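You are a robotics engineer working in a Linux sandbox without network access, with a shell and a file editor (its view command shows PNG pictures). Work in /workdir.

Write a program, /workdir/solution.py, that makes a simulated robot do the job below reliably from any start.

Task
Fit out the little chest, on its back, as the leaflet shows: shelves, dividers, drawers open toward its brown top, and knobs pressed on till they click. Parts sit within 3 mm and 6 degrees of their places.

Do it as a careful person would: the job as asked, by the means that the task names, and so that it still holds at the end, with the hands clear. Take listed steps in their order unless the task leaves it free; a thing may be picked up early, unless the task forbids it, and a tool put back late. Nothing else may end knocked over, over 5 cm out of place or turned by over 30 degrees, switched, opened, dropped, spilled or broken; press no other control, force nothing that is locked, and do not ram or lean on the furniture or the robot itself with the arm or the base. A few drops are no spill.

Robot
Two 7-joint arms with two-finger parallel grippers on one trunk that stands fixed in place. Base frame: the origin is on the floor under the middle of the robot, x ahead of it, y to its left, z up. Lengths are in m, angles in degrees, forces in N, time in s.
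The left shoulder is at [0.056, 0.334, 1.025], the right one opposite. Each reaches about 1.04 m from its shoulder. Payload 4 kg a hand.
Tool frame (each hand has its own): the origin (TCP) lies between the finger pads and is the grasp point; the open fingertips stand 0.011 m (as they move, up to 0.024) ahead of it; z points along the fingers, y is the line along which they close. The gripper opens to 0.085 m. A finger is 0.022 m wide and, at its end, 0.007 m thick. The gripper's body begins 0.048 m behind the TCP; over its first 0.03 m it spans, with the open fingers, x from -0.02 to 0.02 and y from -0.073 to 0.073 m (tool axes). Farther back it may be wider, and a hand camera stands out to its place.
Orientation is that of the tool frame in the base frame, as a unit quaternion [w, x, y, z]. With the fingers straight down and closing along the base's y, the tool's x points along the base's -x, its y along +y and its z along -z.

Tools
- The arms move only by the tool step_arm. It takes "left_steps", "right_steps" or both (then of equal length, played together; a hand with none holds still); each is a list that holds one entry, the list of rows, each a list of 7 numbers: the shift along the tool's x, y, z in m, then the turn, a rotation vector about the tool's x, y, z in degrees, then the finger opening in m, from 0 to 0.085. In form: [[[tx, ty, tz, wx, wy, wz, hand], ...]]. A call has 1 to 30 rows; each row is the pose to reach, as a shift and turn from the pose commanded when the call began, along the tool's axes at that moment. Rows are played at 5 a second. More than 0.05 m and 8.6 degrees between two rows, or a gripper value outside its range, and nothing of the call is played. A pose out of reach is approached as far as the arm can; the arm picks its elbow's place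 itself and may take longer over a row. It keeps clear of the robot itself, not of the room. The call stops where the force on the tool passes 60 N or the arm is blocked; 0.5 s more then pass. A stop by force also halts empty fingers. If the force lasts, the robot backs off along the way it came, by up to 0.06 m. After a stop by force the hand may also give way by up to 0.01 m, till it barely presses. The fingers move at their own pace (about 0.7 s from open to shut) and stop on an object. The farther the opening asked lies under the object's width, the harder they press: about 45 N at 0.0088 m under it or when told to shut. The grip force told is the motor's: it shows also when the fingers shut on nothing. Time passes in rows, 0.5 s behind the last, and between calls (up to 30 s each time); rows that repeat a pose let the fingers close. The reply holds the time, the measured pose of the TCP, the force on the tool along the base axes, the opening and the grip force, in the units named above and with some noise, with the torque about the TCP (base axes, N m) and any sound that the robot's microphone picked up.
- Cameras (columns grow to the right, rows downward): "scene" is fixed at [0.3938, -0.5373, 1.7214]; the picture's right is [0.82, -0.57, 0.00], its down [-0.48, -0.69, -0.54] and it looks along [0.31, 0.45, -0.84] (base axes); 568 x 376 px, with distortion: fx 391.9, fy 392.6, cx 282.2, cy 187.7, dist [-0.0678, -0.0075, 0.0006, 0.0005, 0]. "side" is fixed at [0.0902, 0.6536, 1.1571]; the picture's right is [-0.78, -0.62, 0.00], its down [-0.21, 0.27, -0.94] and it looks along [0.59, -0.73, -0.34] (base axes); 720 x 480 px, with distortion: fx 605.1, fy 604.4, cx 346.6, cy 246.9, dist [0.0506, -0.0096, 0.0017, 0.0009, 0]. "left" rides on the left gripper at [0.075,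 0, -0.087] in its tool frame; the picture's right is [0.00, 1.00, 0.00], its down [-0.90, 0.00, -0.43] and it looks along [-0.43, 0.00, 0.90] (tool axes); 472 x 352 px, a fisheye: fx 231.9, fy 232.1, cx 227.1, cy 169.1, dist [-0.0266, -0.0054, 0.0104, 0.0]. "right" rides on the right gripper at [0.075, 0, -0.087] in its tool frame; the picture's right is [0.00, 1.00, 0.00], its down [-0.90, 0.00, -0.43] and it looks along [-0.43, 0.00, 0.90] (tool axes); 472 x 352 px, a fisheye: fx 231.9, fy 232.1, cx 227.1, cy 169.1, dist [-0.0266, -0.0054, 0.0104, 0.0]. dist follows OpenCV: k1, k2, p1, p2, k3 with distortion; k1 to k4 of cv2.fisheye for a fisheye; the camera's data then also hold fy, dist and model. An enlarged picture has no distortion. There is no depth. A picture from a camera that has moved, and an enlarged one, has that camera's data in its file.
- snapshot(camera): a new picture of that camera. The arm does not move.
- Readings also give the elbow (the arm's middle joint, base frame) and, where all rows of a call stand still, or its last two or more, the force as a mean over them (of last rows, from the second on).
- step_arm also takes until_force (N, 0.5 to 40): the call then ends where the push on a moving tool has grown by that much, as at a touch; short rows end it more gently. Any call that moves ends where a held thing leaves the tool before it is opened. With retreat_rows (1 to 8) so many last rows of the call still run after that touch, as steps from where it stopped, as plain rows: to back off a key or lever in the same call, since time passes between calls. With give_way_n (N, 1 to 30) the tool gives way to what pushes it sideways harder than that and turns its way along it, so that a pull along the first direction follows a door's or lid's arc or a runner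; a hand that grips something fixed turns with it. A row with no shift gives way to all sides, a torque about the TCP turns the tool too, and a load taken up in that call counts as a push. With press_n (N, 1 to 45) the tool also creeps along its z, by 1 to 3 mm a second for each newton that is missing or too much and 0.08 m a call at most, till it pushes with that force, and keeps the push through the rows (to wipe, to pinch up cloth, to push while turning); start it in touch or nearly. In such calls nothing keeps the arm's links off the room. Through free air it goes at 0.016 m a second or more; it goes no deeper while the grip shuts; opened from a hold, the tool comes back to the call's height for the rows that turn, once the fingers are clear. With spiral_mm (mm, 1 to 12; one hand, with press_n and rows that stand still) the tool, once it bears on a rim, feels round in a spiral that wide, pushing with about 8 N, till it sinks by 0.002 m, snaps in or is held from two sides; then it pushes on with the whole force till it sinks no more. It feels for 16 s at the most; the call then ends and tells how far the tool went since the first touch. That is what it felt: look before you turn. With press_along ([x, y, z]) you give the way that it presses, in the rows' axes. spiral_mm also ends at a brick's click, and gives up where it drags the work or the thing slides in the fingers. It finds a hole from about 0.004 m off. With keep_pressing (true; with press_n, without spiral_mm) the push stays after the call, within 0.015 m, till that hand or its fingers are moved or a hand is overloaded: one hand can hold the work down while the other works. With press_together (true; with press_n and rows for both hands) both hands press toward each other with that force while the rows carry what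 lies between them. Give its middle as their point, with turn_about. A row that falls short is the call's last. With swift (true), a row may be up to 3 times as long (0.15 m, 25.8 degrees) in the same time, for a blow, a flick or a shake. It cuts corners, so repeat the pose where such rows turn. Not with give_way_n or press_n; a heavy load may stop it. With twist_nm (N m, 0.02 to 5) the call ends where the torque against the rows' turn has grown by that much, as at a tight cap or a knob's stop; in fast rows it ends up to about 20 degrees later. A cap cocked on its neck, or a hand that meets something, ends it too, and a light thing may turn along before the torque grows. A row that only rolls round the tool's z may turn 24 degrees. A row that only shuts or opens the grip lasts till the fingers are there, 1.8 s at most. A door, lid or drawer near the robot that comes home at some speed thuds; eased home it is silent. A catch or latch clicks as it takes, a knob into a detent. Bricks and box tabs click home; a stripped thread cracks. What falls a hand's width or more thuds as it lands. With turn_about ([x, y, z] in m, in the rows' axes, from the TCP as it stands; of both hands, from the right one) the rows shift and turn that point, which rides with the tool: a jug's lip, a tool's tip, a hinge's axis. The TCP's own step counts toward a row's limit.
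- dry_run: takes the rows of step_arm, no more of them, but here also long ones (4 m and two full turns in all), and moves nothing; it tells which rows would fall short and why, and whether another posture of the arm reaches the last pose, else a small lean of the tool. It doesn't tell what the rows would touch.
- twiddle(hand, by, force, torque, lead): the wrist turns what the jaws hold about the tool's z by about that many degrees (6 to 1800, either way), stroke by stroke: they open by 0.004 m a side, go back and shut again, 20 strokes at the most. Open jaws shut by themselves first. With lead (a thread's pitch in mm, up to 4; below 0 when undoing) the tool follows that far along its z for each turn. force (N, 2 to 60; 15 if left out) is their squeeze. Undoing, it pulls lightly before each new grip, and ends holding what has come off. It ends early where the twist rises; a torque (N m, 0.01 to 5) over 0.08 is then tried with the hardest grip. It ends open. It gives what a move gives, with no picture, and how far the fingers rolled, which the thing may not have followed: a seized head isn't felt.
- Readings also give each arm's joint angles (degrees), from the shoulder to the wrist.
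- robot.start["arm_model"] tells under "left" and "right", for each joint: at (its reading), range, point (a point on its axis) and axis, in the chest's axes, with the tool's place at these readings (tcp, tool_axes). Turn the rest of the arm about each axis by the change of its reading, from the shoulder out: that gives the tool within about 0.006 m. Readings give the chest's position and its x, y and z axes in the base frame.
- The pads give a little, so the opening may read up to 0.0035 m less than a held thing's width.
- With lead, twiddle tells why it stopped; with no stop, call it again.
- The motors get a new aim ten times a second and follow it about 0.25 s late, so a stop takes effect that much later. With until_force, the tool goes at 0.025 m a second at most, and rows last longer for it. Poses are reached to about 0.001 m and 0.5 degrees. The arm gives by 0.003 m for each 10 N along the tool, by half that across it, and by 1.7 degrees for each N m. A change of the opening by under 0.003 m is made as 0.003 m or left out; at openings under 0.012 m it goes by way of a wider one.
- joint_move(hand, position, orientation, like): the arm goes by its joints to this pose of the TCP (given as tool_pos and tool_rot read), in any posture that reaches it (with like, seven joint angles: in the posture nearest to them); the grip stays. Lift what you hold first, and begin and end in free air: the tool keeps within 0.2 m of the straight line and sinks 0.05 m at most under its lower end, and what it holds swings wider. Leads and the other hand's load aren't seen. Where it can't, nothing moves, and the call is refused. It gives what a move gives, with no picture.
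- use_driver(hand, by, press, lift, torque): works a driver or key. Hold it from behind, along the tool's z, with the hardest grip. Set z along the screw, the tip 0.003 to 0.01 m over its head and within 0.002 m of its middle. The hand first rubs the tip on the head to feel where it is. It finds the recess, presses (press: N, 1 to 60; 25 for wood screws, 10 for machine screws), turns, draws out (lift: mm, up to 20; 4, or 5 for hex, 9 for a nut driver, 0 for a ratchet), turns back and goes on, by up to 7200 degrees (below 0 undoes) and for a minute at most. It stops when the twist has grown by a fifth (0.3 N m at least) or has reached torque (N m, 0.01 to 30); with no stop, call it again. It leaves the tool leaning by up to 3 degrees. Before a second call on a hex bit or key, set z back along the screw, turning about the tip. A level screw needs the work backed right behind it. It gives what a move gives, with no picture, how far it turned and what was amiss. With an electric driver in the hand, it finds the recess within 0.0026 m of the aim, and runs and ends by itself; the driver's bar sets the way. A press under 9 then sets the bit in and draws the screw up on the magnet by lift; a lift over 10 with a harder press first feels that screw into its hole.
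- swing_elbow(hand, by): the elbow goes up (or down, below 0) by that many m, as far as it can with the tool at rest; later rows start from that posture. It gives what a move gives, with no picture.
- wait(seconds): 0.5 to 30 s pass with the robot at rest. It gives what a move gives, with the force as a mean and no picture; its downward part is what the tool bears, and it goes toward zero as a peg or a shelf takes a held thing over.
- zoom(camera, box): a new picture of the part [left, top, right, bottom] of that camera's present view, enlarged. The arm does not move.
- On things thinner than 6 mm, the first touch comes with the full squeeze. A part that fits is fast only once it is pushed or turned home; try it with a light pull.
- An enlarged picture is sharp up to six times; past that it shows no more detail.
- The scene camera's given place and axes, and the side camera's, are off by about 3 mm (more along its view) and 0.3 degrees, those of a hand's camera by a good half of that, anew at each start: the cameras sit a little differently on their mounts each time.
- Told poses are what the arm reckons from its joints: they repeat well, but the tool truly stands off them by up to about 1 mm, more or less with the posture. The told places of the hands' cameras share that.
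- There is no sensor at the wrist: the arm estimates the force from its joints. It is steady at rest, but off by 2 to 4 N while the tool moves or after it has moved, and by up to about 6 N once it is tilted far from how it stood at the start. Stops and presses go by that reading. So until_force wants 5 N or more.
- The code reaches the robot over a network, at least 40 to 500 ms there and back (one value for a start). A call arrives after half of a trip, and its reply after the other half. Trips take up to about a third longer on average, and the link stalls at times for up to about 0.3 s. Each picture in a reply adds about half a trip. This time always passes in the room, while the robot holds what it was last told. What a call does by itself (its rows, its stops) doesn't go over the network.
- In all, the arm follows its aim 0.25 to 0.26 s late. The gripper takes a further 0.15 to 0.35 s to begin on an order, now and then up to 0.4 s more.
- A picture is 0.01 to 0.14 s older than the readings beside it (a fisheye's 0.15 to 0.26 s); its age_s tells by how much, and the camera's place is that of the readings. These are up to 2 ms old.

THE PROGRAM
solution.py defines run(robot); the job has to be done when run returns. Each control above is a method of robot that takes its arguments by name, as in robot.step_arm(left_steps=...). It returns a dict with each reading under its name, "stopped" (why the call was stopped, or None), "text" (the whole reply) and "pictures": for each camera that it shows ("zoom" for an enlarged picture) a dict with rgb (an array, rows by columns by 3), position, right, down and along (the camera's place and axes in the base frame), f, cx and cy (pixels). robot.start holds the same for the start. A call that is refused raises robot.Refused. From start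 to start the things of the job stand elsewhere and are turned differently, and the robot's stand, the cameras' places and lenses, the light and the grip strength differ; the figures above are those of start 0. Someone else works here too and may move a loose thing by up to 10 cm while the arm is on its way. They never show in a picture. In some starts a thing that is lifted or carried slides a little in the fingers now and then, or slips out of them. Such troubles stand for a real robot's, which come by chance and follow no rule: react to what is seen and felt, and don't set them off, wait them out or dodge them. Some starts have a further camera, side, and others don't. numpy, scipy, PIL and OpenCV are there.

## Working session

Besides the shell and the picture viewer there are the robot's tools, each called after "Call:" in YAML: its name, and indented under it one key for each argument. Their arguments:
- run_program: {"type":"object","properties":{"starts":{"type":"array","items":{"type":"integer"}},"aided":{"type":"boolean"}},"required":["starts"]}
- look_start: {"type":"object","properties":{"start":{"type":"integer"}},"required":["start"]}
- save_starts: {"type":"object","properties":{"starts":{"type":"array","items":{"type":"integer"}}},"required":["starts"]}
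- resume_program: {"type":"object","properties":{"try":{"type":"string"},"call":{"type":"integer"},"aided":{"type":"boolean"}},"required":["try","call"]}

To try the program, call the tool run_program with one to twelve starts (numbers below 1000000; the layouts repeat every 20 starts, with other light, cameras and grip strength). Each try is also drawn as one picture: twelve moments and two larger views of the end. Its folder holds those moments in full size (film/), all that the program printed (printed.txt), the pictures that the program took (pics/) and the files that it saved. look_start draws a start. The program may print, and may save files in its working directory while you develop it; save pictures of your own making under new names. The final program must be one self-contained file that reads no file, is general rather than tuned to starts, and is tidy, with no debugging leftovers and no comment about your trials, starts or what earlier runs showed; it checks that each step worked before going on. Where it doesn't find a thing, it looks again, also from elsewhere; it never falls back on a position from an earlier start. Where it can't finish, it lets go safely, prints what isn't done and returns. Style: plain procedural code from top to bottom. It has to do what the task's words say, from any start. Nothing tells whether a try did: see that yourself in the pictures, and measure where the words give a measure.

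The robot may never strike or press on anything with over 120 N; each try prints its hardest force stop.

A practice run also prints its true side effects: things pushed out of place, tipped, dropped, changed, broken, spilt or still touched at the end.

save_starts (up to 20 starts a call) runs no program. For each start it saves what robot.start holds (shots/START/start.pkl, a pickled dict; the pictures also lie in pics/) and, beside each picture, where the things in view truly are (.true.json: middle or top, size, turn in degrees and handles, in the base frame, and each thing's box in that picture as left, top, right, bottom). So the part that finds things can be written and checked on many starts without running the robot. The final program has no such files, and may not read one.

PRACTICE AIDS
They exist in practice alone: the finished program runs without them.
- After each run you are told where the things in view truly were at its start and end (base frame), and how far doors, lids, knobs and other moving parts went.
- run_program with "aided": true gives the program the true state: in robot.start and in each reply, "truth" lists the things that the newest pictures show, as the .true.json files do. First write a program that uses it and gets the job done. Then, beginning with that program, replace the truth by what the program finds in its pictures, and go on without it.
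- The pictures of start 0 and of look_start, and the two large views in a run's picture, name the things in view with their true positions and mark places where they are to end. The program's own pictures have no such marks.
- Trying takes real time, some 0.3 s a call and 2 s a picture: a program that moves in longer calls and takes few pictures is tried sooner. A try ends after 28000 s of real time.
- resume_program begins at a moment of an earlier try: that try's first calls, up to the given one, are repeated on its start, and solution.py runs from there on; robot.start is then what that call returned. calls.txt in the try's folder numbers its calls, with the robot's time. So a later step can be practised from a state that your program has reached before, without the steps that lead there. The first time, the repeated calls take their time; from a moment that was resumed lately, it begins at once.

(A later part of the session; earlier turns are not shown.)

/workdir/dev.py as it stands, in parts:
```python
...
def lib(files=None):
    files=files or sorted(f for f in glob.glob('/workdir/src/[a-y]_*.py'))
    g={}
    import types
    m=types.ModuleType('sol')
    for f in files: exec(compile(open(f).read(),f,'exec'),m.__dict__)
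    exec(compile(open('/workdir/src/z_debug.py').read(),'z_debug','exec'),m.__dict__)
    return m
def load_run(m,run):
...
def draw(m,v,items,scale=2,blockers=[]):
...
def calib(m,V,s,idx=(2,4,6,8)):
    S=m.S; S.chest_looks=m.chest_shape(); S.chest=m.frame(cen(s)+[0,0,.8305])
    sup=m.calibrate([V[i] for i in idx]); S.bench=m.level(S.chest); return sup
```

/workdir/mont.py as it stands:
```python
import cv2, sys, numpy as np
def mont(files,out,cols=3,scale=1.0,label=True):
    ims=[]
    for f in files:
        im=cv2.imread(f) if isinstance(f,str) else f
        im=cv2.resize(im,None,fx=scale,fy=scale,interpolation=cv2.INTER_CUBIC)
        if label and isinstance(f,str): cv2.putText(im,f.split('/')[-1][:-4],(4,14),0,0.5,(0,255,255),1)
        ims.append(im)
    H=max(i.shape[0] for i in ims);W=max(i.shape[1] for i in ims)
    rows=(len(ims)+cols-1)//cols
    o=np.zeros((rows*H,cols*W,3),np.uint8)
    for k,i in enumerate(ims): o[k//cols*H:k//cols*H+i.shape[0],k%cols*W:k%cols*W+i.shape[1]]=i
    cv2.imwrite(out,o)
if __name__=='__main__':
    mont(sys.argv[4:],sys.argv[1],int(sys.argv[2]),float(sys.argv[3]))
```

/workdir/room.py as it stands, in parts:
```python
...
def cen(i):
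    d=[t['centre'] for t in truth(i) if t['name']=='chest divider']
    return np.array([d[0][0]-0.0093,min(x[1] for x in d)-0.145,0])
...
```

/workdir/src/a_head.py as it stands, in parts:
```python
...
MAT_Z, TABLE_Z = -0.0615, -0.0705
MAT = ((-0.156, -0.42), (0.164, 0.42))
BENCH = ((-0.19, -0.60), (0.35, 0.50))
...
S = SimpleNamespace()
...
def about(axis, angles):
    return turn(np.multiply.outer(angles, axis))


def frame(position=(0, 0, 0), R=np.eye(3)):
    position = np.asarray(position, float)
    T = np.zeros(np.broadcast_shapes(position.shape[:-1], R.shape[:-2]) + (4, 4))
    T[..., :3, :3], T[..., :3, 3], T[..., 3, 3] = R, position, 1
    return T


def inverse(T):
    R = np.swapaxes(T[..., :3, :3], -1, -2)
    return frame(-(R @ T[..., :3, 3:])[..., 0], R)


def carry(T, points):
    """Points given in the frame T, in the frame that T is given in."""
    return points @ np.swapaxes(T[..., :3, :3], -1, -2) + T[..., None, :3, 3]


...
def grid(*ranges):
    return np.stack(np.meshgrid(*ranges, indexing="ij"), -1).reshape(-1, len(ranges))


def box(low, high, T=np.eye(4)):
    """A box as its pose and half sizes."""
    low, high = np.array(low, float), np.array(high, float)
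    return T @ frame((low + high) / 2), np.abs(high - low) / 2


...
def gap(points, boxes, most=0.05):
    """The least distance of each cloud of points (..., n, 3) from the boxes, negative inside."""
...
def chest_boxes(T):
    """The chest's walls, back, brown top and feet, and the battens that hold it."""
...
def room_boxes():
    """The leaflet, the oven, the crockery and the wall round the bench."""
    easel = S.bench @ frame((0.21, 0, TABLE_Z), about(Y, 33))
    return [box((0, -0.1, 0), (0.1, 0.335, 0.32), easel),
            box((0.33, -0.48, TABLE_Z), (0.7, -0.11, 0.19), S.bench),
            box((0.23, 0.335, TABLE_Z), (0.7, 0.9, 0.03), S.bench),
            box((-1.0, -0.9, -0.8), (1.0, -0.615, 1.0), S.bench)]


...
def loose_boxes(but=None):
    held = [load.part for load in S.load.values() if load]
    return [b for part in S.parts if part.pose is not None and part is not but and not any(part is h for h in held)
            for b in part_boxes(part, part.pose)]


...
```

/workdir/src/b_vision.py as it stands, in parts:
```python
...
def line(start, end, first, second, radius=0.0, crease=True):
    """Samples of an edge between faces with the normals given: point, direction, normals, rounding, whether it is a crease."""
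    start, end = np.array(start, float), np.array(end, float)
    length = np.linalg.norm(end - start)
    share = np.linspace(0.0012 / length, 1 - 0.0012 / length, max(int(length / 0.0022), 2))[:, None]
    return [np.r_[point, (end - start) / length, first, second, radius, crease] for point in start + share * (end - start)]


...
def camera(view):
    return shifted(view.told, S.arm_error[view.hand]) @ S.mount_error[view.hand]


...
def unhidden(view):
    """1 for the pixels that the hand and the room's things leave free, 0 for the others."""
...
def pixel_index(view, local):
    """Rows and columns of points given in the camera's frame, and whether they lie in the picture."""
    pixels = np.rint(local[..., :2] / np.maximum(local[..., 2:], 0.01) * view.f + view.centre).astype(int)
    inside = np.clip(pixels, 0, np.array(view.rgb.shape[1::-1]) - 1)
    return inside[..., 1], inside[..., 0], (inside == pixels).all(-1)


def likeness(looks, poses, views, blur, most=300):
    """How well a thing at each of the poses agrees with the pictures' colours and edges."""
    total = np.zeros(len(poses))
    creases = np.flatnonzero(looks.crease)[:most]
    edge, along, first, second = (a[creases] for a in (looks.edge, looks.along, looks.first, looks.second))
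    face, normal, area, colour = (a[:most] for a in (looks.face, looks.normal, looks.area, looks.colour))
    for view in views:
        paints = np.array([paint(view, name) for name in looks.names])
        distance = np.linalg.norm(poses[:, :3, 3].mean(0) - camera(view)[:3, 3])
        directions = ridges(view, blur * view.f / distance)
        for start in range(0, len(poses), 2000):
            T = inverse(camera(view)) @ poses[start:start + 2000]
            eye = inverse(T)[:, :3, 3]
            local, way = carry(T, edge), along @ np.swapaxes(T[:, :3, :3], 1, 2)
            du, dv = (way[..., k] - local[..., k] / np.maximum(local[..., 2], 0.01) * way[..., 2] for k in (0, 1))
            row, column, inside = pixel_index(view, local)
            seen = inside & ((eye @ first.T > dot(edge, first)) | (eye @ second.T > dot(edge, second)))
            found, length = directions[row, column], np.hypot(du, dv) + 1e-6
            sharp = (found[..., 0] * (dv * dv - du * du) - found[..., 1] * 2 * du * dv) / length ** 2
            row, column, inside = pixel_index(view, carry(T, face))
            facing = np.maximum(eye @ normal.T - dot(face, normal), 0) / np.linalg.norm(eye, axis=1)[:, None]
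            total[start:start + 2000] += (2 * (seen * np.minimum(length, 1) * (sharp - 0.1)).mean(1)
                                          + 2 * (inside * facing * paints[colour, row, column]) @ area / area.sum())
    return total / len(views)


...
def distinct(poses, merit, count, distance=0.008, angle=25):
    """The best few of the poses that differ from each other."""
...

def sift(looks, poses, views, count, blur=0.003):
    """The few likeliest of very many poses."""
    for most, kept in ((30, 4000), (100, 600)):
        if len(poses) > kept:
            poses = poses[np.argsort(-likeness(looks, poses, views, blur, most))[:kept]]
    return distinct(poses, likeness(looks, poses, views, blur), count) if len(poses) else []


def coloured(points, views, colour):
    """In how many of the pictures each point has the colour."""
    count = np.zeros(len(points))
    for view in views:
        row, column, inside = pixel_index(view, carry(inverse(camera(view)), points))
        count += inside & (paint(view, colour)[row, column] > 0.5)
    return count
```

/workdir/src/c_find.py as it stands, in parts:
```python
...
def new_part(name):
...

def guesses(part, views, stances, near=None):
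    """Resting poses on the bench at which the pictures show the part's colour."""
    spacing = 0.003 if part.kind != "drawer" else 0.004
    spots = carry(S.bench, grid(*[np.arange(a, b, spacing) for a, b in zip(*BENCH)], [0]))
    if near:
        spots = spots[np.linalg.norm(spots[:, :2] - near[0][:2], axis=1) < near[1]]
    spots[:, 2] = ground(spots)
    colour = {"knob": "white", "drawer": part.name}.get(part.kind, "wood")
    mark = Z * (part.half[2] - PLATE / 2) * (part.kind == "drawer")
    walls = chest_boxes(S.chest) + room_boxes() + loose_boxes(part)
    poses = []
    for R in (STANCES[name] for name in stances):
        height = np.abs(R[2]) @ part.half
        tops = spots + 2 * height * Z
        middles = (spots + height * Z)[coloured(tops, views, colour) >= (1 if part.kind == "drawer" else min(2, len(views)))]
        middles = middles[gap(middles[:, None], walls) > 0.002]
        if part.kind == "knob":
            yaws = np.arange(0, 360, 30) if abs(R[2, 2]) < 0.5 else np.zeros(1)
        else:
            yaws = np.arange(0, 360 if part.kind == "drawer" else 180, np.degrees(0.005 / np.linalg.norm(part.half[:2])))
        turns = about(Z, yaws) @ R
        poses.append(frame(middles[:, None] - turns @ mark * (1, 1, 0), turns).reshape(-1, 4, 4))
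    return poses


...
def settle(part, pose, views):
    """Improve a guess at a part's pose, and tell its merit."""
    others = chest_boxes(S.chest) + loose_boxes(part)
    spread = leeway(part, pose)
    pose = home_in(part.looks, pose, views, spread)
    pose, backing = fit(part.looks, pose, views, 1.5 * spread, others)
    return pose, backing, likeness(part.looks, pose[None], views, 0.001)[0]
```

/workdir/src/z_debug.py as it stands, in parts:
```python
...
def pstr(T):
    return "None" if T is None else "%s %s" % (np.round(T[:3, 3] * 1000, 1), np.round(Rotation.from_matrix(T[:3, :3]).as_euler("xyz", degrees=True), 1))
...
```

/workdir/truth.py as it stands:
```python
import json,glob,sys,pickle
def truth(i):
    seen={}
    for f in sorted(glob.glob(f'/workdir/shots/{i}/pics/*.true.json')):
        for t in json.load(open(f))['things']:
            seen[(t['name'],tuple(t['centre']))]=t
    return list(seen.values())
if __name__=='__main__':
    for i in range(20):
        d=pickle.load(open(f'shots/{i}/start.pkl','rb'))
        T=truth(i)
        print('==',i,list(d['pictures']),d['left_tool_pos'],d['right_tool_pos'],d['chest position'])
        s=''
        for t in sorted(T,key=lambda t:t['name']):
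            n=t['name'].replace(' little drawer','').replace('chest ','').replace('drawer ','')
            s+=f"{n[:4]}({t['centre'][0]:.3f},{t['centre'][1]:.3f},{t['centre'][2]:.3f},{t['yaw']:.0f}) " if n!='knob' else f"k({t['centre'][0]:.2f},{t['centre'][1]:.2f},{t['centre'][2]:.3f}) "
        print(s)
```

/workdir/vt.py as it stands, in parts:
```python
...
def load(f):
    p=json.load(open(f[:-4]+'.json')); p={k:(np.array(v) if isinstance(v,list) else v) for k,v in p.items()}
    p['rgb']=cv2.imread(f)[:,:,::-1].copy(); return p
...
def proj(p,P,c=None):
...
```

View /workdir/v/p16.png

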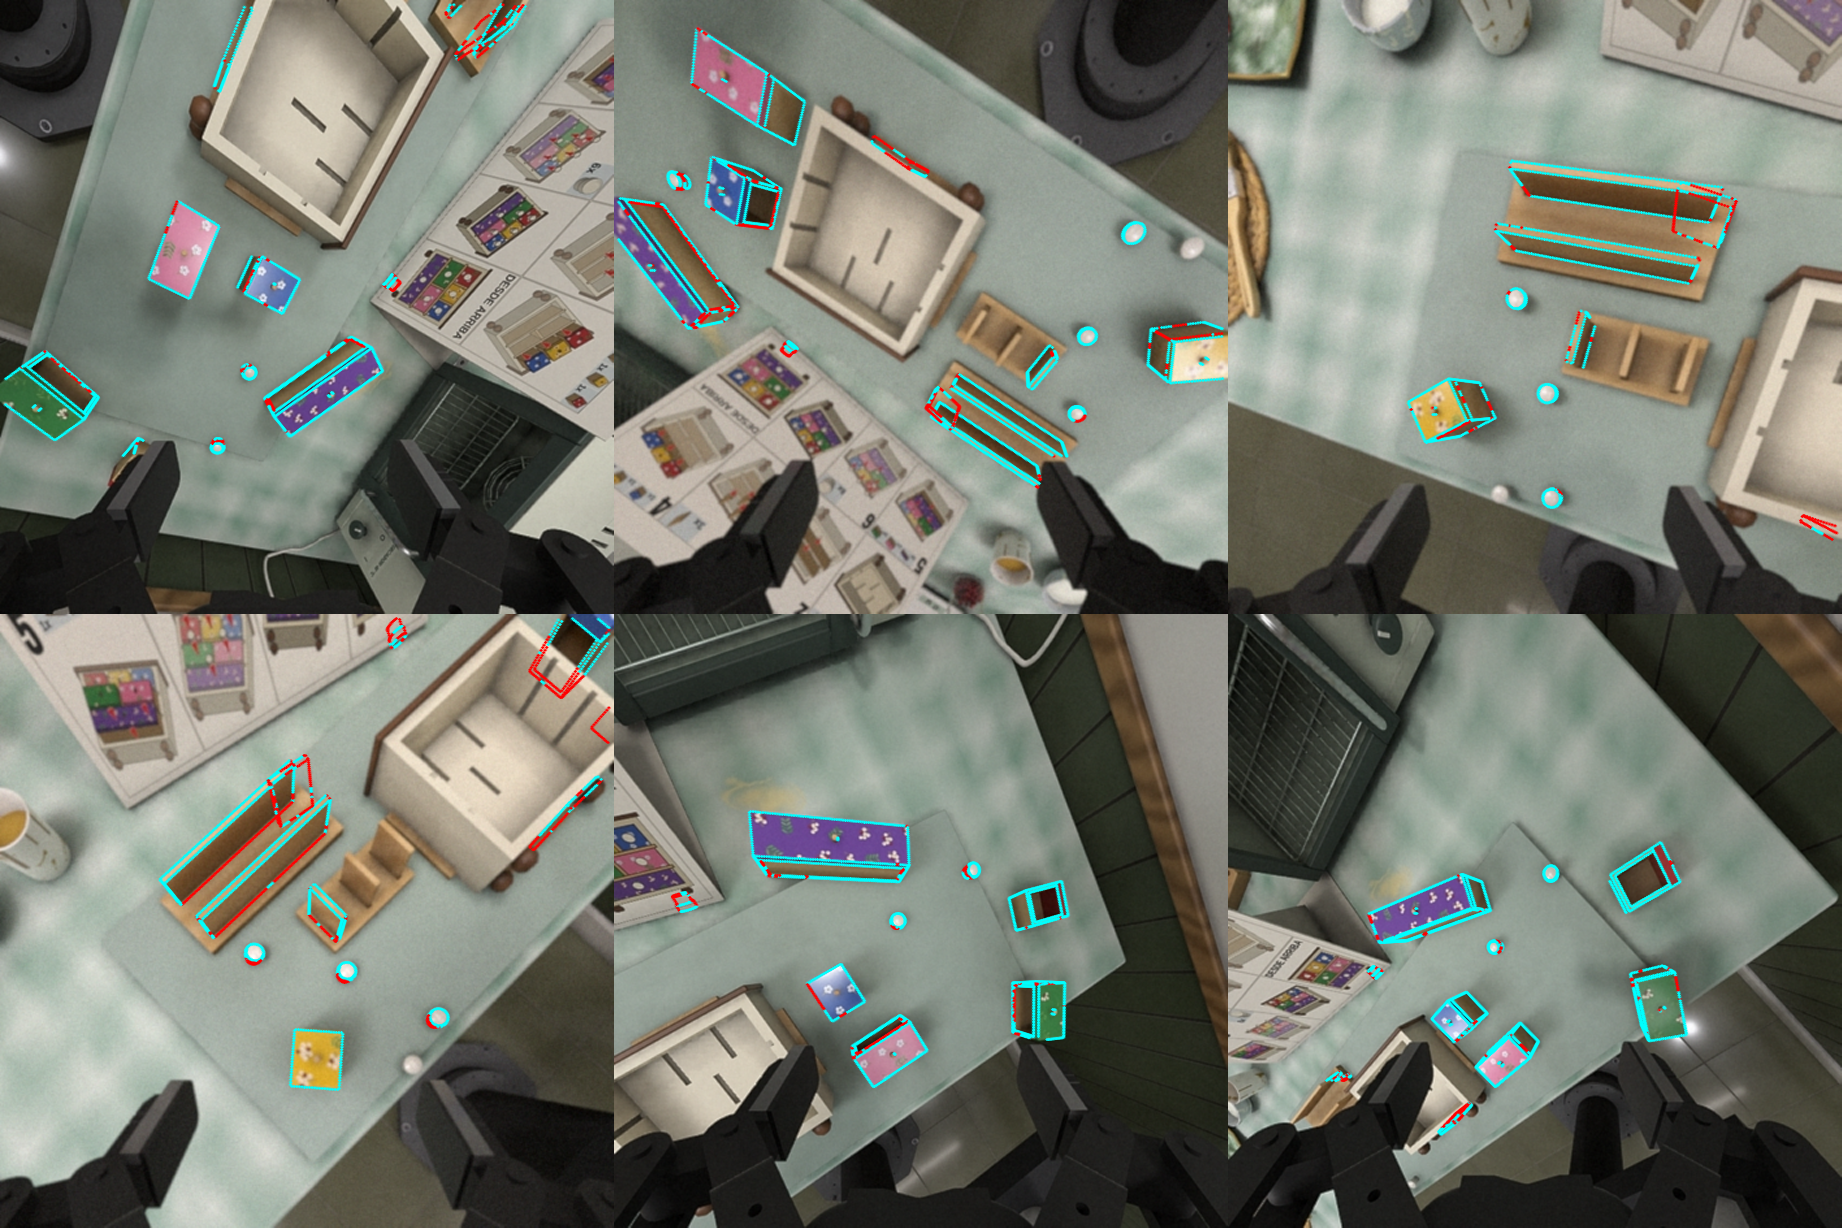

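```bash
cd /workdir && cat > /tmp/t2.py <<'EOF'
import sys; sys.path.insert(0,'/workdir')
from dev import *
m=lib(); S=m.S
V,d=load_run(m,'006_start16'); calib(m,V,16)
ims=[]
for i,z in ((3,-.0615),(7,-.0615),(9,-.0705),(5,-.0705)):
    v=V[i]; xs=np.arange(0.42,-0.25,-0.001); ys=np.arange(0.7,-0.1,-0.001) if i in(3,5) else np.arange(0.1,-0.7,-0.001)
    P=m.carry(S.bench,m.grid(xs,ys,[z])); L=m.carry(m.inverse(m.camera(v)),P); u=(L[:,:2]/L[:,2:]*v.f+v.centre).reshape(len(xs),len(ys),2).astype(np.float32)
    im=cv2.remap(v.rgb[:,:,::-1],u[...,0],u[...,1],cv2.INTER_CUBIC); im=cv2.convertScaleAbs(im,alpha=1.9,beta=-70)
    for x in np.arange(-.2,.41,.05):
        for y in np.arange(-.7,.71,.05):
            r=int(round((xs[0]-x)*1000)); c=int(round((ys[0]-y)*1000)); cv2.circle(im,(c,r),2,(0,0,255),-1)
            if abs(x+.2)<1e-6: cv2.putText(im,'%d'%round(y*100),(c-10,r+18),0,.45,(0,255,255),1)
        cv2.putText(im,'%d'%round(x*100),(2,r+4),0,.45,(0,255,255),1)
    ims.append(im)
mont(ims,'v/a.png',2)
EOF
python3 /tmp/t2.py
```

```text
(no output)
```

View /workdir/v/a.png

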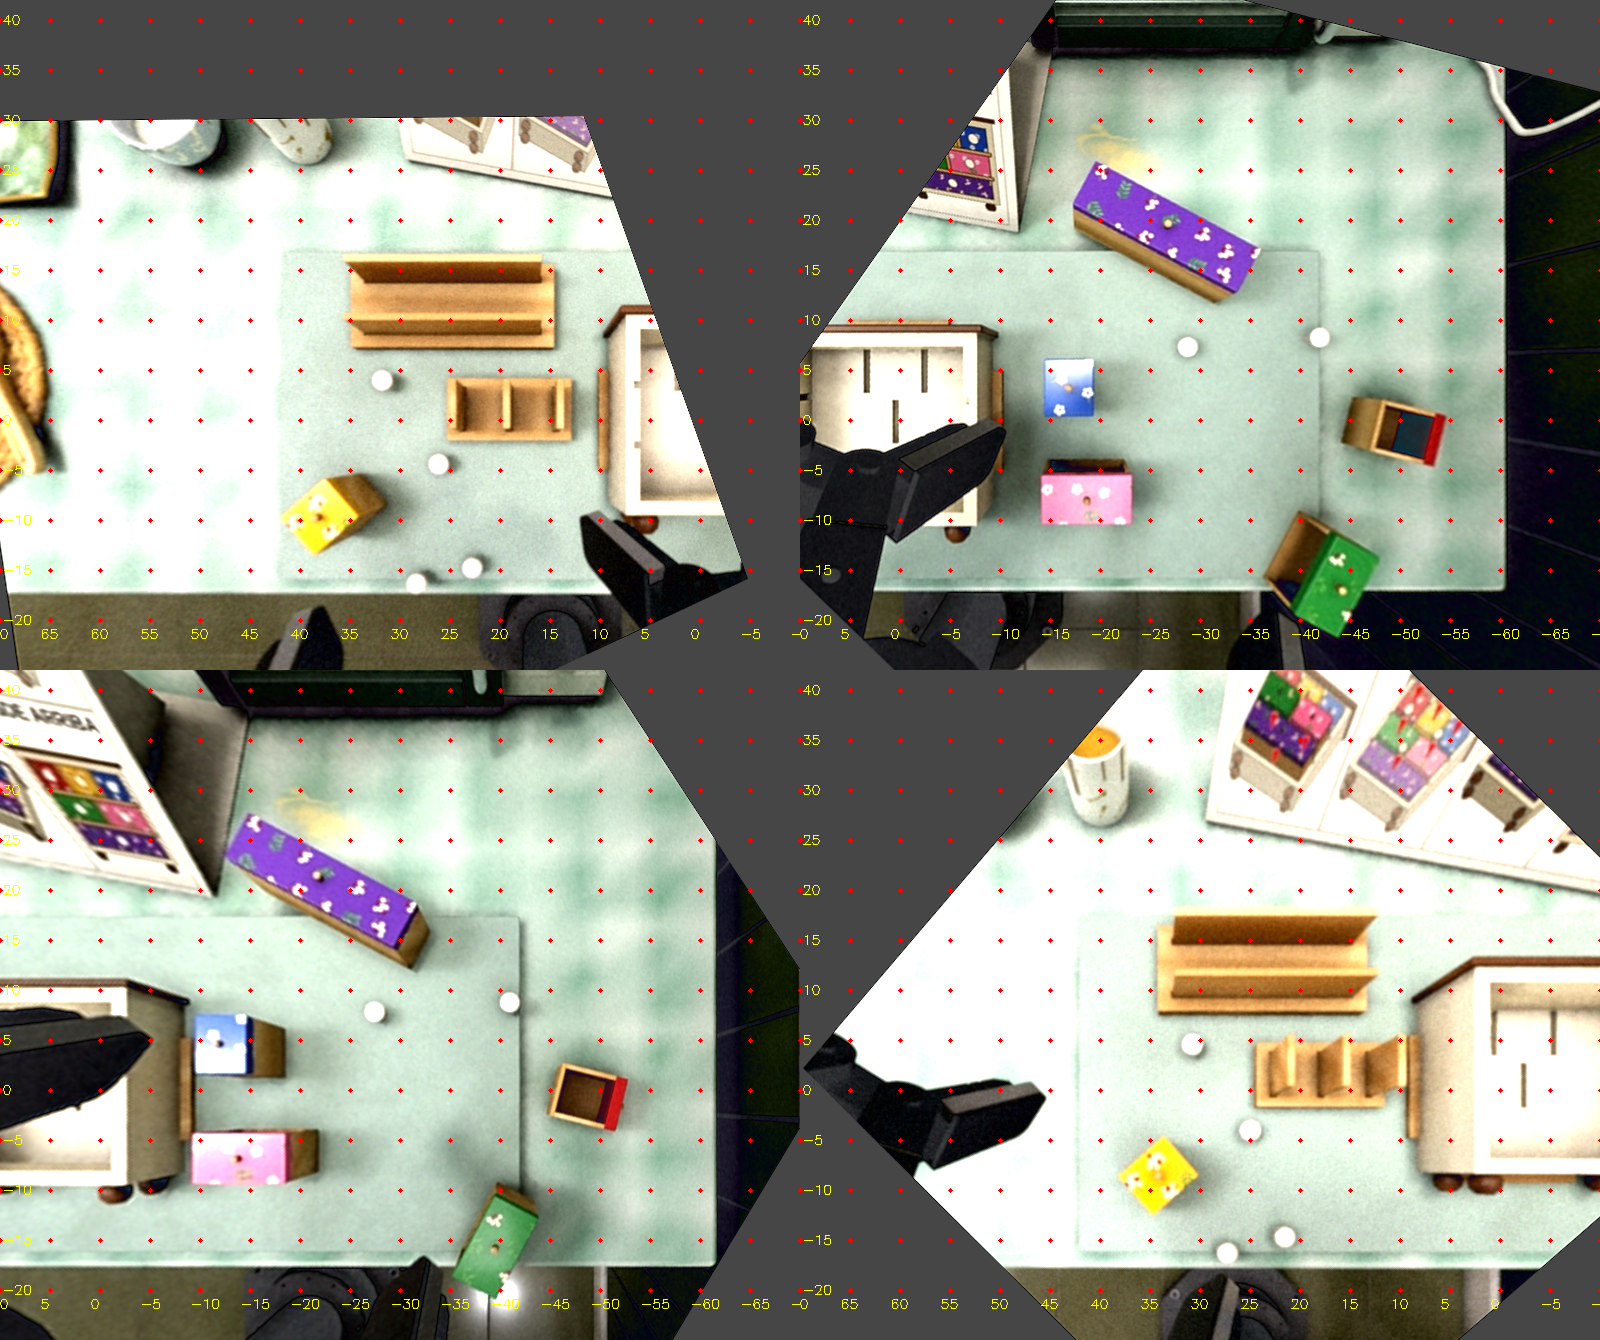

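```bash
cd /workdir && cat > /tmp/t2.py <<'EOF'
import sys; sys.path.insert(0,'/workdir')
from vt import *
from room import cen
from mont import mont
ims=[]
for s in range(20):
    p=load(f'shots/{s}/pics/000_scene.png'); C=cen(s)
    xs=np.arange(0.45,-0.2,-0.003); ys=np.arange(0.6,-0.66,-0.003)
    P=np.stack(np.meshgrid(xs,ys,[0.76],indexing='ij'),-1).reshape(-1,3)+C
    u=proj(p,P).reshape(len(xs),len(ys),2).astype(np.float32)
    im=cv2.remap(p['rgb'][:,:,::-1],u[...,0],u[...,1],cv2.INTER_CUBIC)
    f=lambda x,y:(int((ys[0]-y)/.003),int((xs[0]-x)/.003))
    cv2.line(im,f(.193,-.115),f(.27,.29),(0,0,255),1); cv2.rectangle(im,f(-.16,-.42),f(.17,.42),(255,0,0),1)
    cv2.line(im,f(.37,-.15),f(.37,-.5),(0,0,255),1); cv2.circle(im,f(.283,.396),3,(0,0,255))
    cv2.putText(im,str(s),(4,14),0,.5,(0,255,255),2)
    ims.append(im)
mont(ims,'v/a.png',4)
EOF
python3 /tmp/t2.py
```

```text
(no output)
```

View /workdir/v/a.png

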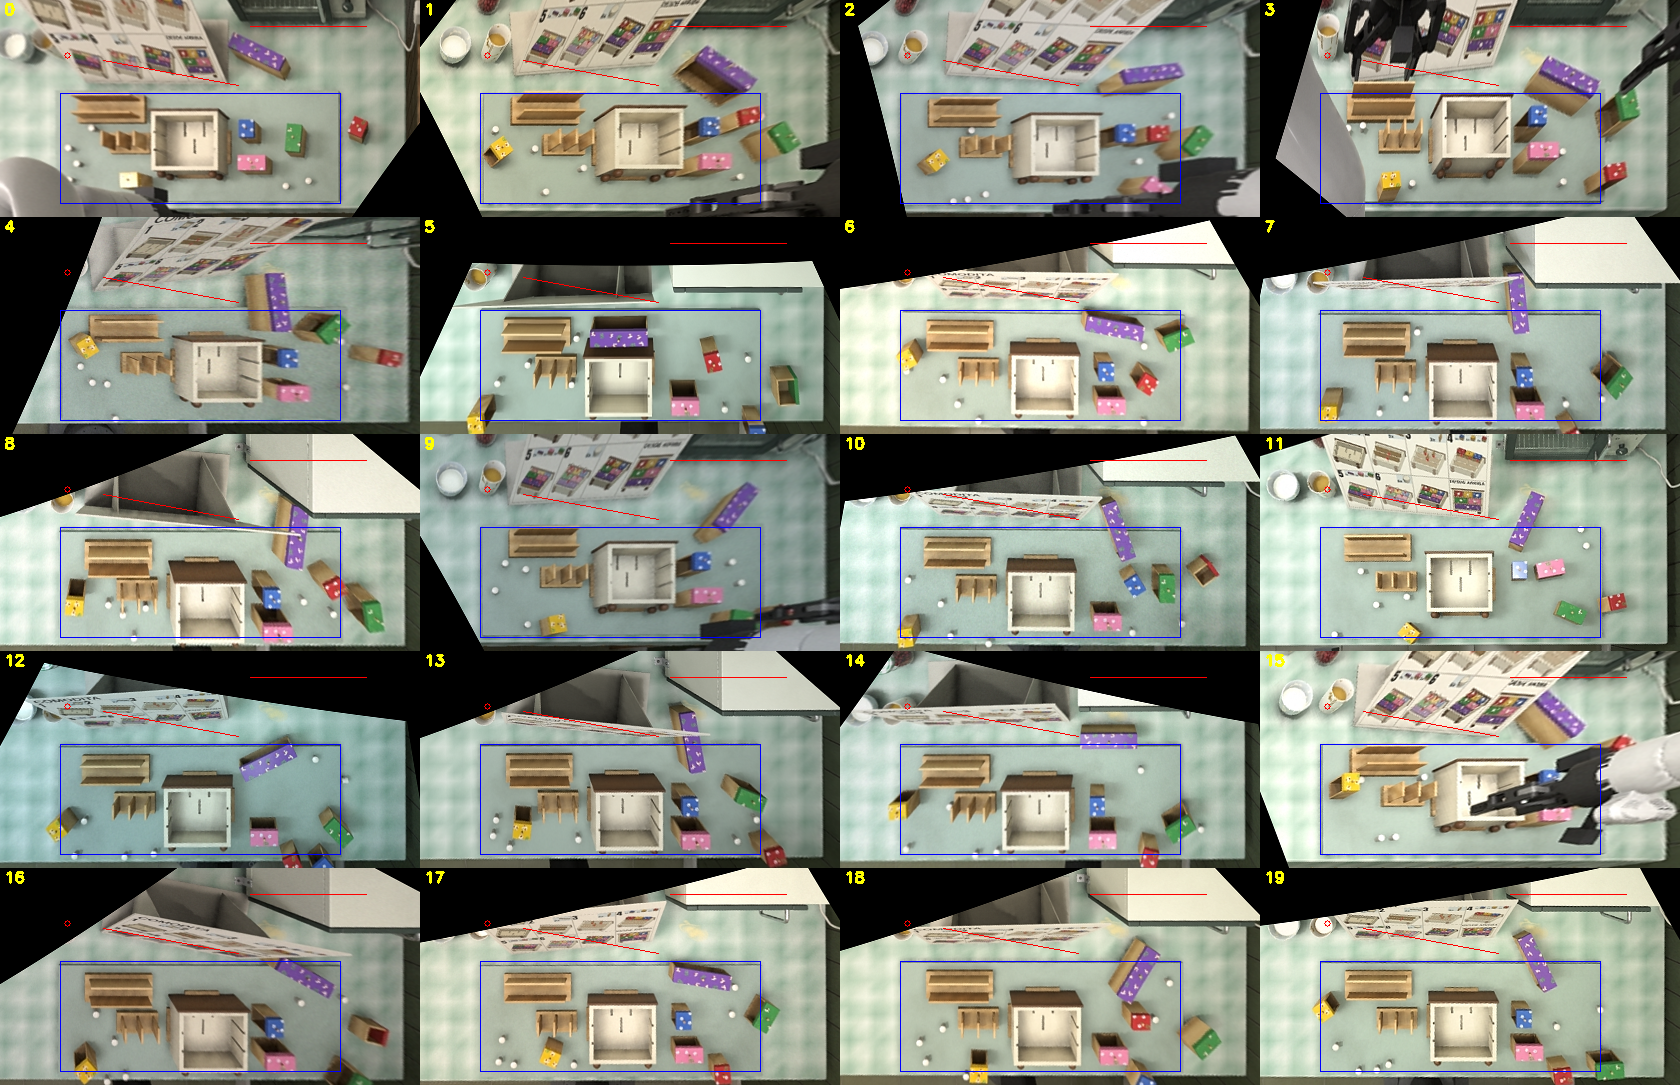

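```bash
cd /workdir && python3 - <<'EOF'
s=open('src/a_head.py').read()
s=s.replace('MAT = ((-0.156, -0.42), (0.164, 0.42))','MAT = ((-0.162, -0.42), (0.17, 0.42))')
s=s.replace('frame((0.21, 0, TABLE_Z), about(Y, 33))','frame((0.183, 0, TABLE_Z), about(Y, 33))').replace('box((0, -0.1, 0), (0.1, 0.335, 0.32), easel)','box((0, -0.12, 0), (0.15, 0.345, 0.32), easel)')
open('src/a_head.py','w').write(s)
s=open('src/b_vision.py').read()
s=s.replace('''    total = np.zeros(len(poses))
''','''    total, count = np.zeros((2, len(poses)))
''')
s=s.replace('''        distance = np.linalg.norm(poses[:, :3, 3].mean(0) - camera(view)[:3, 3])
''','''        distance = np.linalg.norm(poses[:, :3, 3].mean(0) - camera(view)[:3, 3])
        row, column, inside = pixel_index(view, carry(inverse(camera(view)), poses[:, :3, 3]))
        count += inside * unhidden(view)[row, column]
''')
s=s.replace('return total / len(views)','return total / np.maximum(count, min(len(views), 2))')
i=s.index('def sift('); j=s.index('def coloured(')
s=s[:i]+'''def sift(looks, poses, views, count, blur=0.003, walls=()):
    """The few likeliest of very many poses, leaving out those that reach into the walls."""
    for most, kept in ((30, 6000), (100, 1000)):
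        if len(poses) > kept:
            poses = poses[np.argsort(-likeness(looks, poses, views, blur, most))[:kept]]
        poses = poses[gap(carry(poses, 0.9 * looks.face[:40]), walls, 0.001) > -0.002]
    return distinct(poses, likeness(looks, poses, views, blur), count) if len(poses) else []


'''+s[j:]
open('src/b_vision.py','w').write(s)
s=open('src/c_find.py').read()
s=s.replace('''    walls = chest_boxes(S.chest) + room_boxes() + loose_boxes(part)
    poses = []''','''    poses = []''').replace('''        middles = middles[gap(middles[:, None], walls) > 0.002]
''','''        middles = middles[gap(middles[:, None], fixtures(part), 0.002) > 0.001]
''').replace('''def guesses(''','''def fixtures(part):
    """What a loose part can't lie in."""
    return chest_boxes(S.chest) + room_boxes() + loose_boxes(part)


def guesses(''')
s+='''

def search(part, views, stances, near=None, tries=4):
    """The likeliest resting pose of a part in the pictures, or None."""
    best = 0, None
    for poses in guesses(part, views, stances, near):
        for guess in sift(part.looks, poses, views, tries, 0.002 if part.kind != "drawer" else 0.003, fixtures(part)):
            pose, backing, alike = settle(part, guess, views)
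            log_candidate(part, pose, backing, alike)  #DBG
            free = gap(carry(pose, 0.9 * part.looks.face), fixtures(part), 0.001) > -0.002
            if free and backing > 0.5 and alike > 0.3 and backing + 0.4 * alike > best[0]:
                best = backing + 0.4 * alike, pose
    return best[1]
'''
open('src/c_find.py','w').write(s)
open('src/z_debug.py','a').write('''CAND = []
def log_candidate(part, pose, backing, alike):
    CAND.append((part.name, pose, backing, alike))
''')
EOF
cat > /tmp/t.py <<'EOF'
import sys; sys.path.insert(0,'/workdir')
from dev import *
m=lib(); S=m.S
for s in map(int,sys.argv[1:]):
    V,d=load_run(m,f'006_start{s}'); calib(m,V,s); T=truth(s)
    print('start',s)
    vs=[V[i] for i in (0,1,3,5,7,9)]
    for name,st,cnt in [(c,list(m.STANCES)[:5],1) for c in ('red','yellow','blue','green','pink','purple')]+[('shelf',['upright'],2),('divider',['upright'],3),('knob',['upright','open up'],6)]:
      for k in range(cnt+(cnt>1)):
        t=time.time(); part=m.new_part(name); m.CAND.clear()
        p=m.search(part,vs,st,tries=2 if cnt==1 else 5)
        if p is None: print('  ',name,None,[(round(float(b),2),round(float(l),2)) for _,_,b,l in m.CAND]); break
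        b,l=[(b,l) for _,q,b,l in m.CAND if q is p][0]
        tt=[x for x in T if name in x['name']]; c=p[:3,3]+(p[:3,2]*.004 if part.kind=='drawer' else 0)
        x=min(tt,key=lambda x:np.linalg.norm(c-x['centre']))
        print('   %s %.1fs %.2f %.2f'%(name,time.time()-t,b,l),m.pstr(p),'err',np.round((c-x['centre'])*1000),x['yaw'],x['tilt'])
        part.pose=p; S.parts.append(part)
    mont([draw(m,v,[(q.looks,q.pose) for q in S.parts],1.3) for v in vs],f'v/p{s}.png',3)
EOF
(python3 /tmp/t.py 16 17 > /tmp/o1 &  python3 /tmp/t.py 11 12 > /tmp/o2; wait); cat /tmp/o1 /tmp/o2
```

```text
start 16
   red 10.4s 0.89 0.75 [ 572.3 -580.4  780. ] [ 89.8   0.4 -14. ] err [ 1.  1. -1.] -14.0 90
   yellow 10.1s 0.70 0.33 [496.3 242.2 797.8] [ -1.3  -1.  -48.9] err [ 0. -1. -1.] -48.0 0
   blue 13.8s 0.72 0.67 [ 615.  -270.5  798.5] [-0.4  0.3  0.4] err [ 0. -0. -1.] 0.0 0
   green 13.7s 0.82 0.65 [ 446.9 -498.3  797.7] [ -0.6   0.2 152.1] err [ 1. -0. -1.] -28.0 0
   pink 15.9s 0.77 0.81 [ 520.4 -285.5  798.2] [-0.2  0.1 90.9] err [ 0. -0. -1.] -90.0 0
   purple 26.3s 0.77 1.15 [ 752.4 -353.7  796.9] [ 0.5  0.7 61.6] err [ 0. -1. -2.] -118.0 0
   shelf 8.8s 0.80 1.20 [716.3 144.3 794.8] [-6.4  0.  89.9] err [ 1. -1.  1.] -90.0 0
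   shelf 8.5s 0.81 1.02 [665.7 144.7 794.9] [-4.1  0.  90. ] err [ 1. -0.  1.] -90.0 0
   shelf None [(0.36, 0.98), (0.46, 0.94), (0.36, 1.0), (0.36, 0.96), (0.36, 0.93)]
   divider 3.4s 0.68 0.60 [590.4 135.  795.9] [ 0.3 -0.8 -0.5] err [ 0.  0. -1.] -90.0 0
   divider 3.8s 0.68 0.55 [589.6  45.8 796.2] [ 1.   0.3 -0.3] err [-0.  1. -1.] -90.0 0
   divider None [(0.36, 0.64), (0.37, 0.63), (0.28, 0.41), (0.24, 0.5), (0.43, 0.56)]
   knob 5.3s 0.75 1.01 [537.2 157.4 777.5] [ 5.4  1.4 -3. ] err [-80. -54.  -0.] -133.0 0
   knob 4.6s 0.70 1.03 [437.3 124.9 777.4] [ 3.  9. 11.] err [-1. -0. -1.] 118.0 0
   knob 4.6s 0.68 1.00 [618.  212.1 779. ] [ 12.8 -10.6   7.1] err [1. 1. 1.] -133.0 0
   knob 4.1s 0.69 0.95 [ 662.5 -509.6  776.7] [  4.9  -4.7 -10.7] err [ 2.  0. -1.] 67.0 0
   knob 4.7s 0.66 0.94 [ 651.9 -383.8  776.2] [-2.8  4.6 -2.8] err [-0. -1. -2.] 11.0 0
   knob 4.6s 0.65 0.92 [422.  178.6 778.2] [ 8.6 12.   6.6] err [-1.  1.  0.] -77.0 0
   knob None [(0.18, 0.46), (0.14, 0.5), (0.11, 0.52), (0.11, 0.42), (0.15, 0.48), (0.43, 0.93), (0.4, 0.85), (0.42, 0.94), (0.39, 0.87), (0.38, 0.93)]
start 17
   red 12.2s 0.82 0.81 [ 515.8 -376.9  797. ] [   0.2    0.3 -175.2] err [ 1.  1. -2.] -175.0 0
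   yellow 10.2s 0.72 0.64 [563.1 101.8 797.9] [-0.1  0.2 67.1] err [ 0.  1. -1.] 67.0 0
   blue 11.5s 0.80 0.70 [ 665.  -269.   797.5] [0.  0.1 0.1] err [-0.  1. -2.] 0.0 0
   green 13.6s 0.76 0.81 [ 672.3 -498.8  796.6] [  0.7   0.3 -30.3] err [ 0.  1. -2.] -30.0 0
   pink 13.8s 0.74 0.61 [ 570.6 -284.4  797.1] [  0.2  -0.2 -89.5] err [ 1.  1. -2.] -90.0 0
   purple 24.8s 0.81 1.17 [ 781.2 -321.7  796. ] [ 0.7  0.1 80.7] err [ 0.  0. -3.] -99.0 0
   shelf 10.8s 0.73 1.00 [714.1 145.6 792. ] [ 0.7 -0.7 90.3] err [-1.  1. -2.] -90.0 0
   shelf 10.3s 0.53 1.16 [758.4 142.9 789.8] [ 3.   2.  88.7] err [-7. -2. -4.] -90.0 0
   shelf 9.3s 0.53 0.95 [719.6 144.  793.2] [-0.3  0.1 90. ] err [ 5. -1. -1.] -90.0 0
   divider 4.0s 0.64 0.67 [639.7  45.  796.2] [-4.5 -0.7 -0.2] err [-0. -0. -1.] -90.0 0
   divider 3.6s 0.58 0.56 [639.7 135.8 797.1] [-1.3 -1.9 -0. ] err [-0.  1.  0.] -90.0 0
   divider None [(0.44, 0.46), (0.36, 0.45), (0.25, 0.43), (0.4, 0.62), (0.27, 0.56)]
   knob 3.3s 0.66 0.88 [516.5 214.8 778.2] [  1.9   3.  -15. ] err [ -9. -43.   0.] 169.0 0
   knob 3.3s 0.64 0.88 [ 661.6 -421.3  775.8] [ 3.1 -2.5  7.4] err [ 1.  2. -2.] 180.0 0
   knob 3.2s 0.66 0.79 [525.6 257.9 777.3] [-1.4 -0.3 -7. ] err [ 1. -0. -1.] 169.0 0
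   knob 3.2s 0.61 0.86 [514.8  40.1 776. ] [ 0.5  4.6 -4.8] err [-0.  1. -2.] 12.0 0
   knob 3.3s 0.63 0.81 [ 739.8 -430.6  775.5] [ 0.8  1.8 -8.4] err [-0.  1. -2.] 38.0 0
   knob 3.4s 0.62 0.77 [589.3 248.  778.2] [-0.4 -2.   2.8] err [ 0. -0.  0.] -61.0 0
   knob None [(0.08, 0.38), (0.03, 0.3), (0.02, 0.37), (0.06, 0.23), (0.05, 0.29), (0.06, 0.45), (0.08, 0.27), (0.03, 0.41), (0.07, 0.26), (0.04, 0.35)]
start 11
   red 12.7s 0.77 0.75 [ 622.6 -387.   794.8] [ -0.8 -19.2 102.8] err [-0.  1. -1.] 103.0 19
   yellow 10.3s 0.60 0.61 [537.8 195.5 801.7] [  -1.     0.2 -130.8] err [-0.  1.  3.] -131.0 0
   blue 14.0s 0.67 0.63 [ 716.  -118.9  800.8] [-0.4  0.4 -0.5] err [1. 1. 2.] 0.0 0
   green 13.3s 0.76 0.67 [ 593.4 -264.9  798.1] [   0.3    0.3 -113.6] err [-1.  1. -1.] -114.0 0
   pink 13.4s 0.67 0.92 [ 719.6 -206.1  800.5] [  0.3   0.7 100. ] err [1. 1. 1.] 100.0 0
   purple 25.3s 0.74 1.10 [ 856.5 -141.4  801.9] [  2.4  -5.6 155.8] err [-0.  1.  4.] 156.0 6
   shelf 8.9s 0.72 1.15 [766.1 294.4 795.7] [-4.4  1.3 89.4] err [ 1. -1.  2.] -90.0 0
   shelf None [(0.5, 1.12), (0.33, 1.05), (0.35, 0.83), (0.5, 1.1), (0.45, 0.97)]
   divider 3.5s 0.64 0.60 [688.6 196.2 797.8] [ 1.2  0.9 -0.4] err [-1.  1.  1.] -90.0 0
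   divider 3.1s 0.65 0.56 [689.1 286.1 798.1] [ 1.2  0.2 -0.7] err [-1.  1.  1.] -90.0 0
   divider None [(0.36, 0.54), (0.31, 0.54), (0.41, 0.59), (0.63, 0.6), (0.31, 0.53)]
   knob 4.0s 0.64 0.81 [643.9 208.5 779.6] [-2.7 -1.1 11.7] err [ 23. -90.   2.] -59.0 0
   knob 3.9s 0.64 0.82 [620.6 298.8 780.4] [  2.    3.5 -10.9] err [-0.  1.  2.] -59.0 0
   knob 3.9s 0.58 0.85 [720.5 343.4 781.7] [  5.9 -11.4  -7.5] err [1. 0. 4.] 36.0 0
   knob 3.6s 0.59 0.77 [ 790.8 -317.9  778.5] [ -1.4   2.5 -17.6] err [-0.  1.  0.] -89.0 0
   knob 4.0s 0.61 0.55 [534.3 422.3 780.2] [ 5.2  3.8 -2.4] err [0. 1. 2.] -15.0 0
   knob 4.2s 0.56 0.64 [ 838.3 -302.   779. ] [-3.2  2.9 -3.1] err [-1.  1.  1.] 53.0 0
   knob None [(0.0, 0.4), (0.17, 0.38), (0.05, 0.38), (0.01, 0.38), (0.05, 0.36), (0.13, 0.4), (0.03, 0.39), (0.01, 0.4), (0.11, 0.42), (0.06, 0.39)]
start 12
   red 10.6s 0.78 0.81 [ 496.6 -264.7  797.8] [  -0.1    0.  -155.1] err [ 2. -1. -1.] -155.0 0
   yellow 5.0s 0.57 0.35 [592.9 387.3 799.7] [   1.3   -1.1 -143.7] err [-0. -2.  1.] 37.0 0
   blue 11.2s 0.79 0.58 [ 484.7 -349.9  797.3] [ -0.    0.8 131.7] err [ 2. -1. -2.] -49.0 0
   green 13.9s 0.78 0.90 [ 583.9 -391.9  798.2] [-0.3 -0.3 44.7] err [ 2.  0. -1.] 44.0 0
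   pink 15.0s 0.78 0.72 [ 571.3 -185.6  797.7] [ 0.   0.2 90.1] err [ 1. -1. -1.] -90.0 0
   purple 25.7s 0.81 1.19 [ 779.6 -197.3  797.9] [  0.6   0.2 115.9] err [ 1. -0. -1.] -64.0 0
   shelf 10.0s 0.72 1.04 [713.8 245.4 793.5] [ 0.8 -0.5 90.4] err [-1.  0. -0.] -90.0 0
   shelf 8.3s 0.52 1.09 [757.2 250.2 793.5] [ 2.2 -2.2 91.4] err [-8.  5. -0.] -90.0 0
   shelf None [(0.56, 0.94), (0.52, 0.88), (0.53, 1.15), (0.46, 0.89), (0.47, 0.86)]
   divider 3.8s 0.66 0.58 [639.3 236.4 796.8] [ -1.6   0.5 179.5] err [-1.  1. -0.] -90.0 0
   divider 3.4s 0.67 0.56 [640.3 190.2 794.9] [ 0.4  0.1 -0.8] err [ 0.  0. -2.] -90.0 0
   divider 3.2s 0.65 0.56 [640.3 144.8 795. ] [-0.7  0.4 -1.3] err [ 0. -0. -2.] -90.0 0
   divider None [(0.44, 0.58), (0.44, 0.57), (0.29, 0.49), (0.54, 0.56), (0.41, 0.55)]
   knob 2.9s 0.69 0.79 [ 767.9 -338.6  776.8] [ 2.2  2.8 -3.1] err [ 1.  0. -1.] -176.0 0
   knob 2.9s 0.68 0.80 [495.7 133.3 776.8] [ 0.1 -0.9  3.8] err [ 10. -85.  -1.] -160.0 0
   knob 3.0s 0.70 0.70 [490.2 362.2 779.1] [0.4 3.1 0.4] err [ 0. -1.  1.] -40.0 0
   knob 2.7s 0.67 0.71 [591.3 334.3 776.9] [-2.  -0.8 13. ] err [ 0. -1. -1.] 87.0 0
   knob 3.1s 0.59 0.85 [486.  219.4 779.2] [8.7 7.8 4.1] err [0. 1. 1.] -160.0 0
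   knob 3.1s 0.57 0.68 [ 700.4 -430.   767.6] [-1.2 -3.5 -4.7] err [ 1.  0. -1.] 8.0 90
   knob None [(0.01, 0.24), (0.01, 0.22), (0.02, 0.16), (0.37, 0.05), (0.34, 0.02), (0.03, 0.24), (0.0, 0.33), (0.12, 0.41), (0.01, 0.25), (0.39, 0.16)]
```

```bash
cd /workdir && cat > /tmp/t2.py <<'EOF'
import sys; sys.path.insert(0,'/workdir')
from dev import *
m=lib(); S=m.S; ims=[]
for s in (12,11):
  V,d=load_run(m,f'006_start{s}'); calib(m,V,s)
  for i in (3,5,4):
    v=V[i]; L=m.carry(m.inverse(m.camera(v)),m.carry(S.chest,np.array([[.07,.23 if i!=4 else .17,-.04]]))); u=(L[0,:2]/L[0,2]*v.f+v.centre).astype(int)
    u=np.clip(u,105,472-105); ims.append(cv2.resize(v.rgb[u[1]-105:u[1]+105,u[0]-105:u[0]+105,::-1],None,fx=2.5,fy=2.5,interpolation=cv2.INTER_CUBIC))
mont(ims,'v/a.png',3)
EOF
python3 /tmp/t2.py
```

```text
(no output)
```

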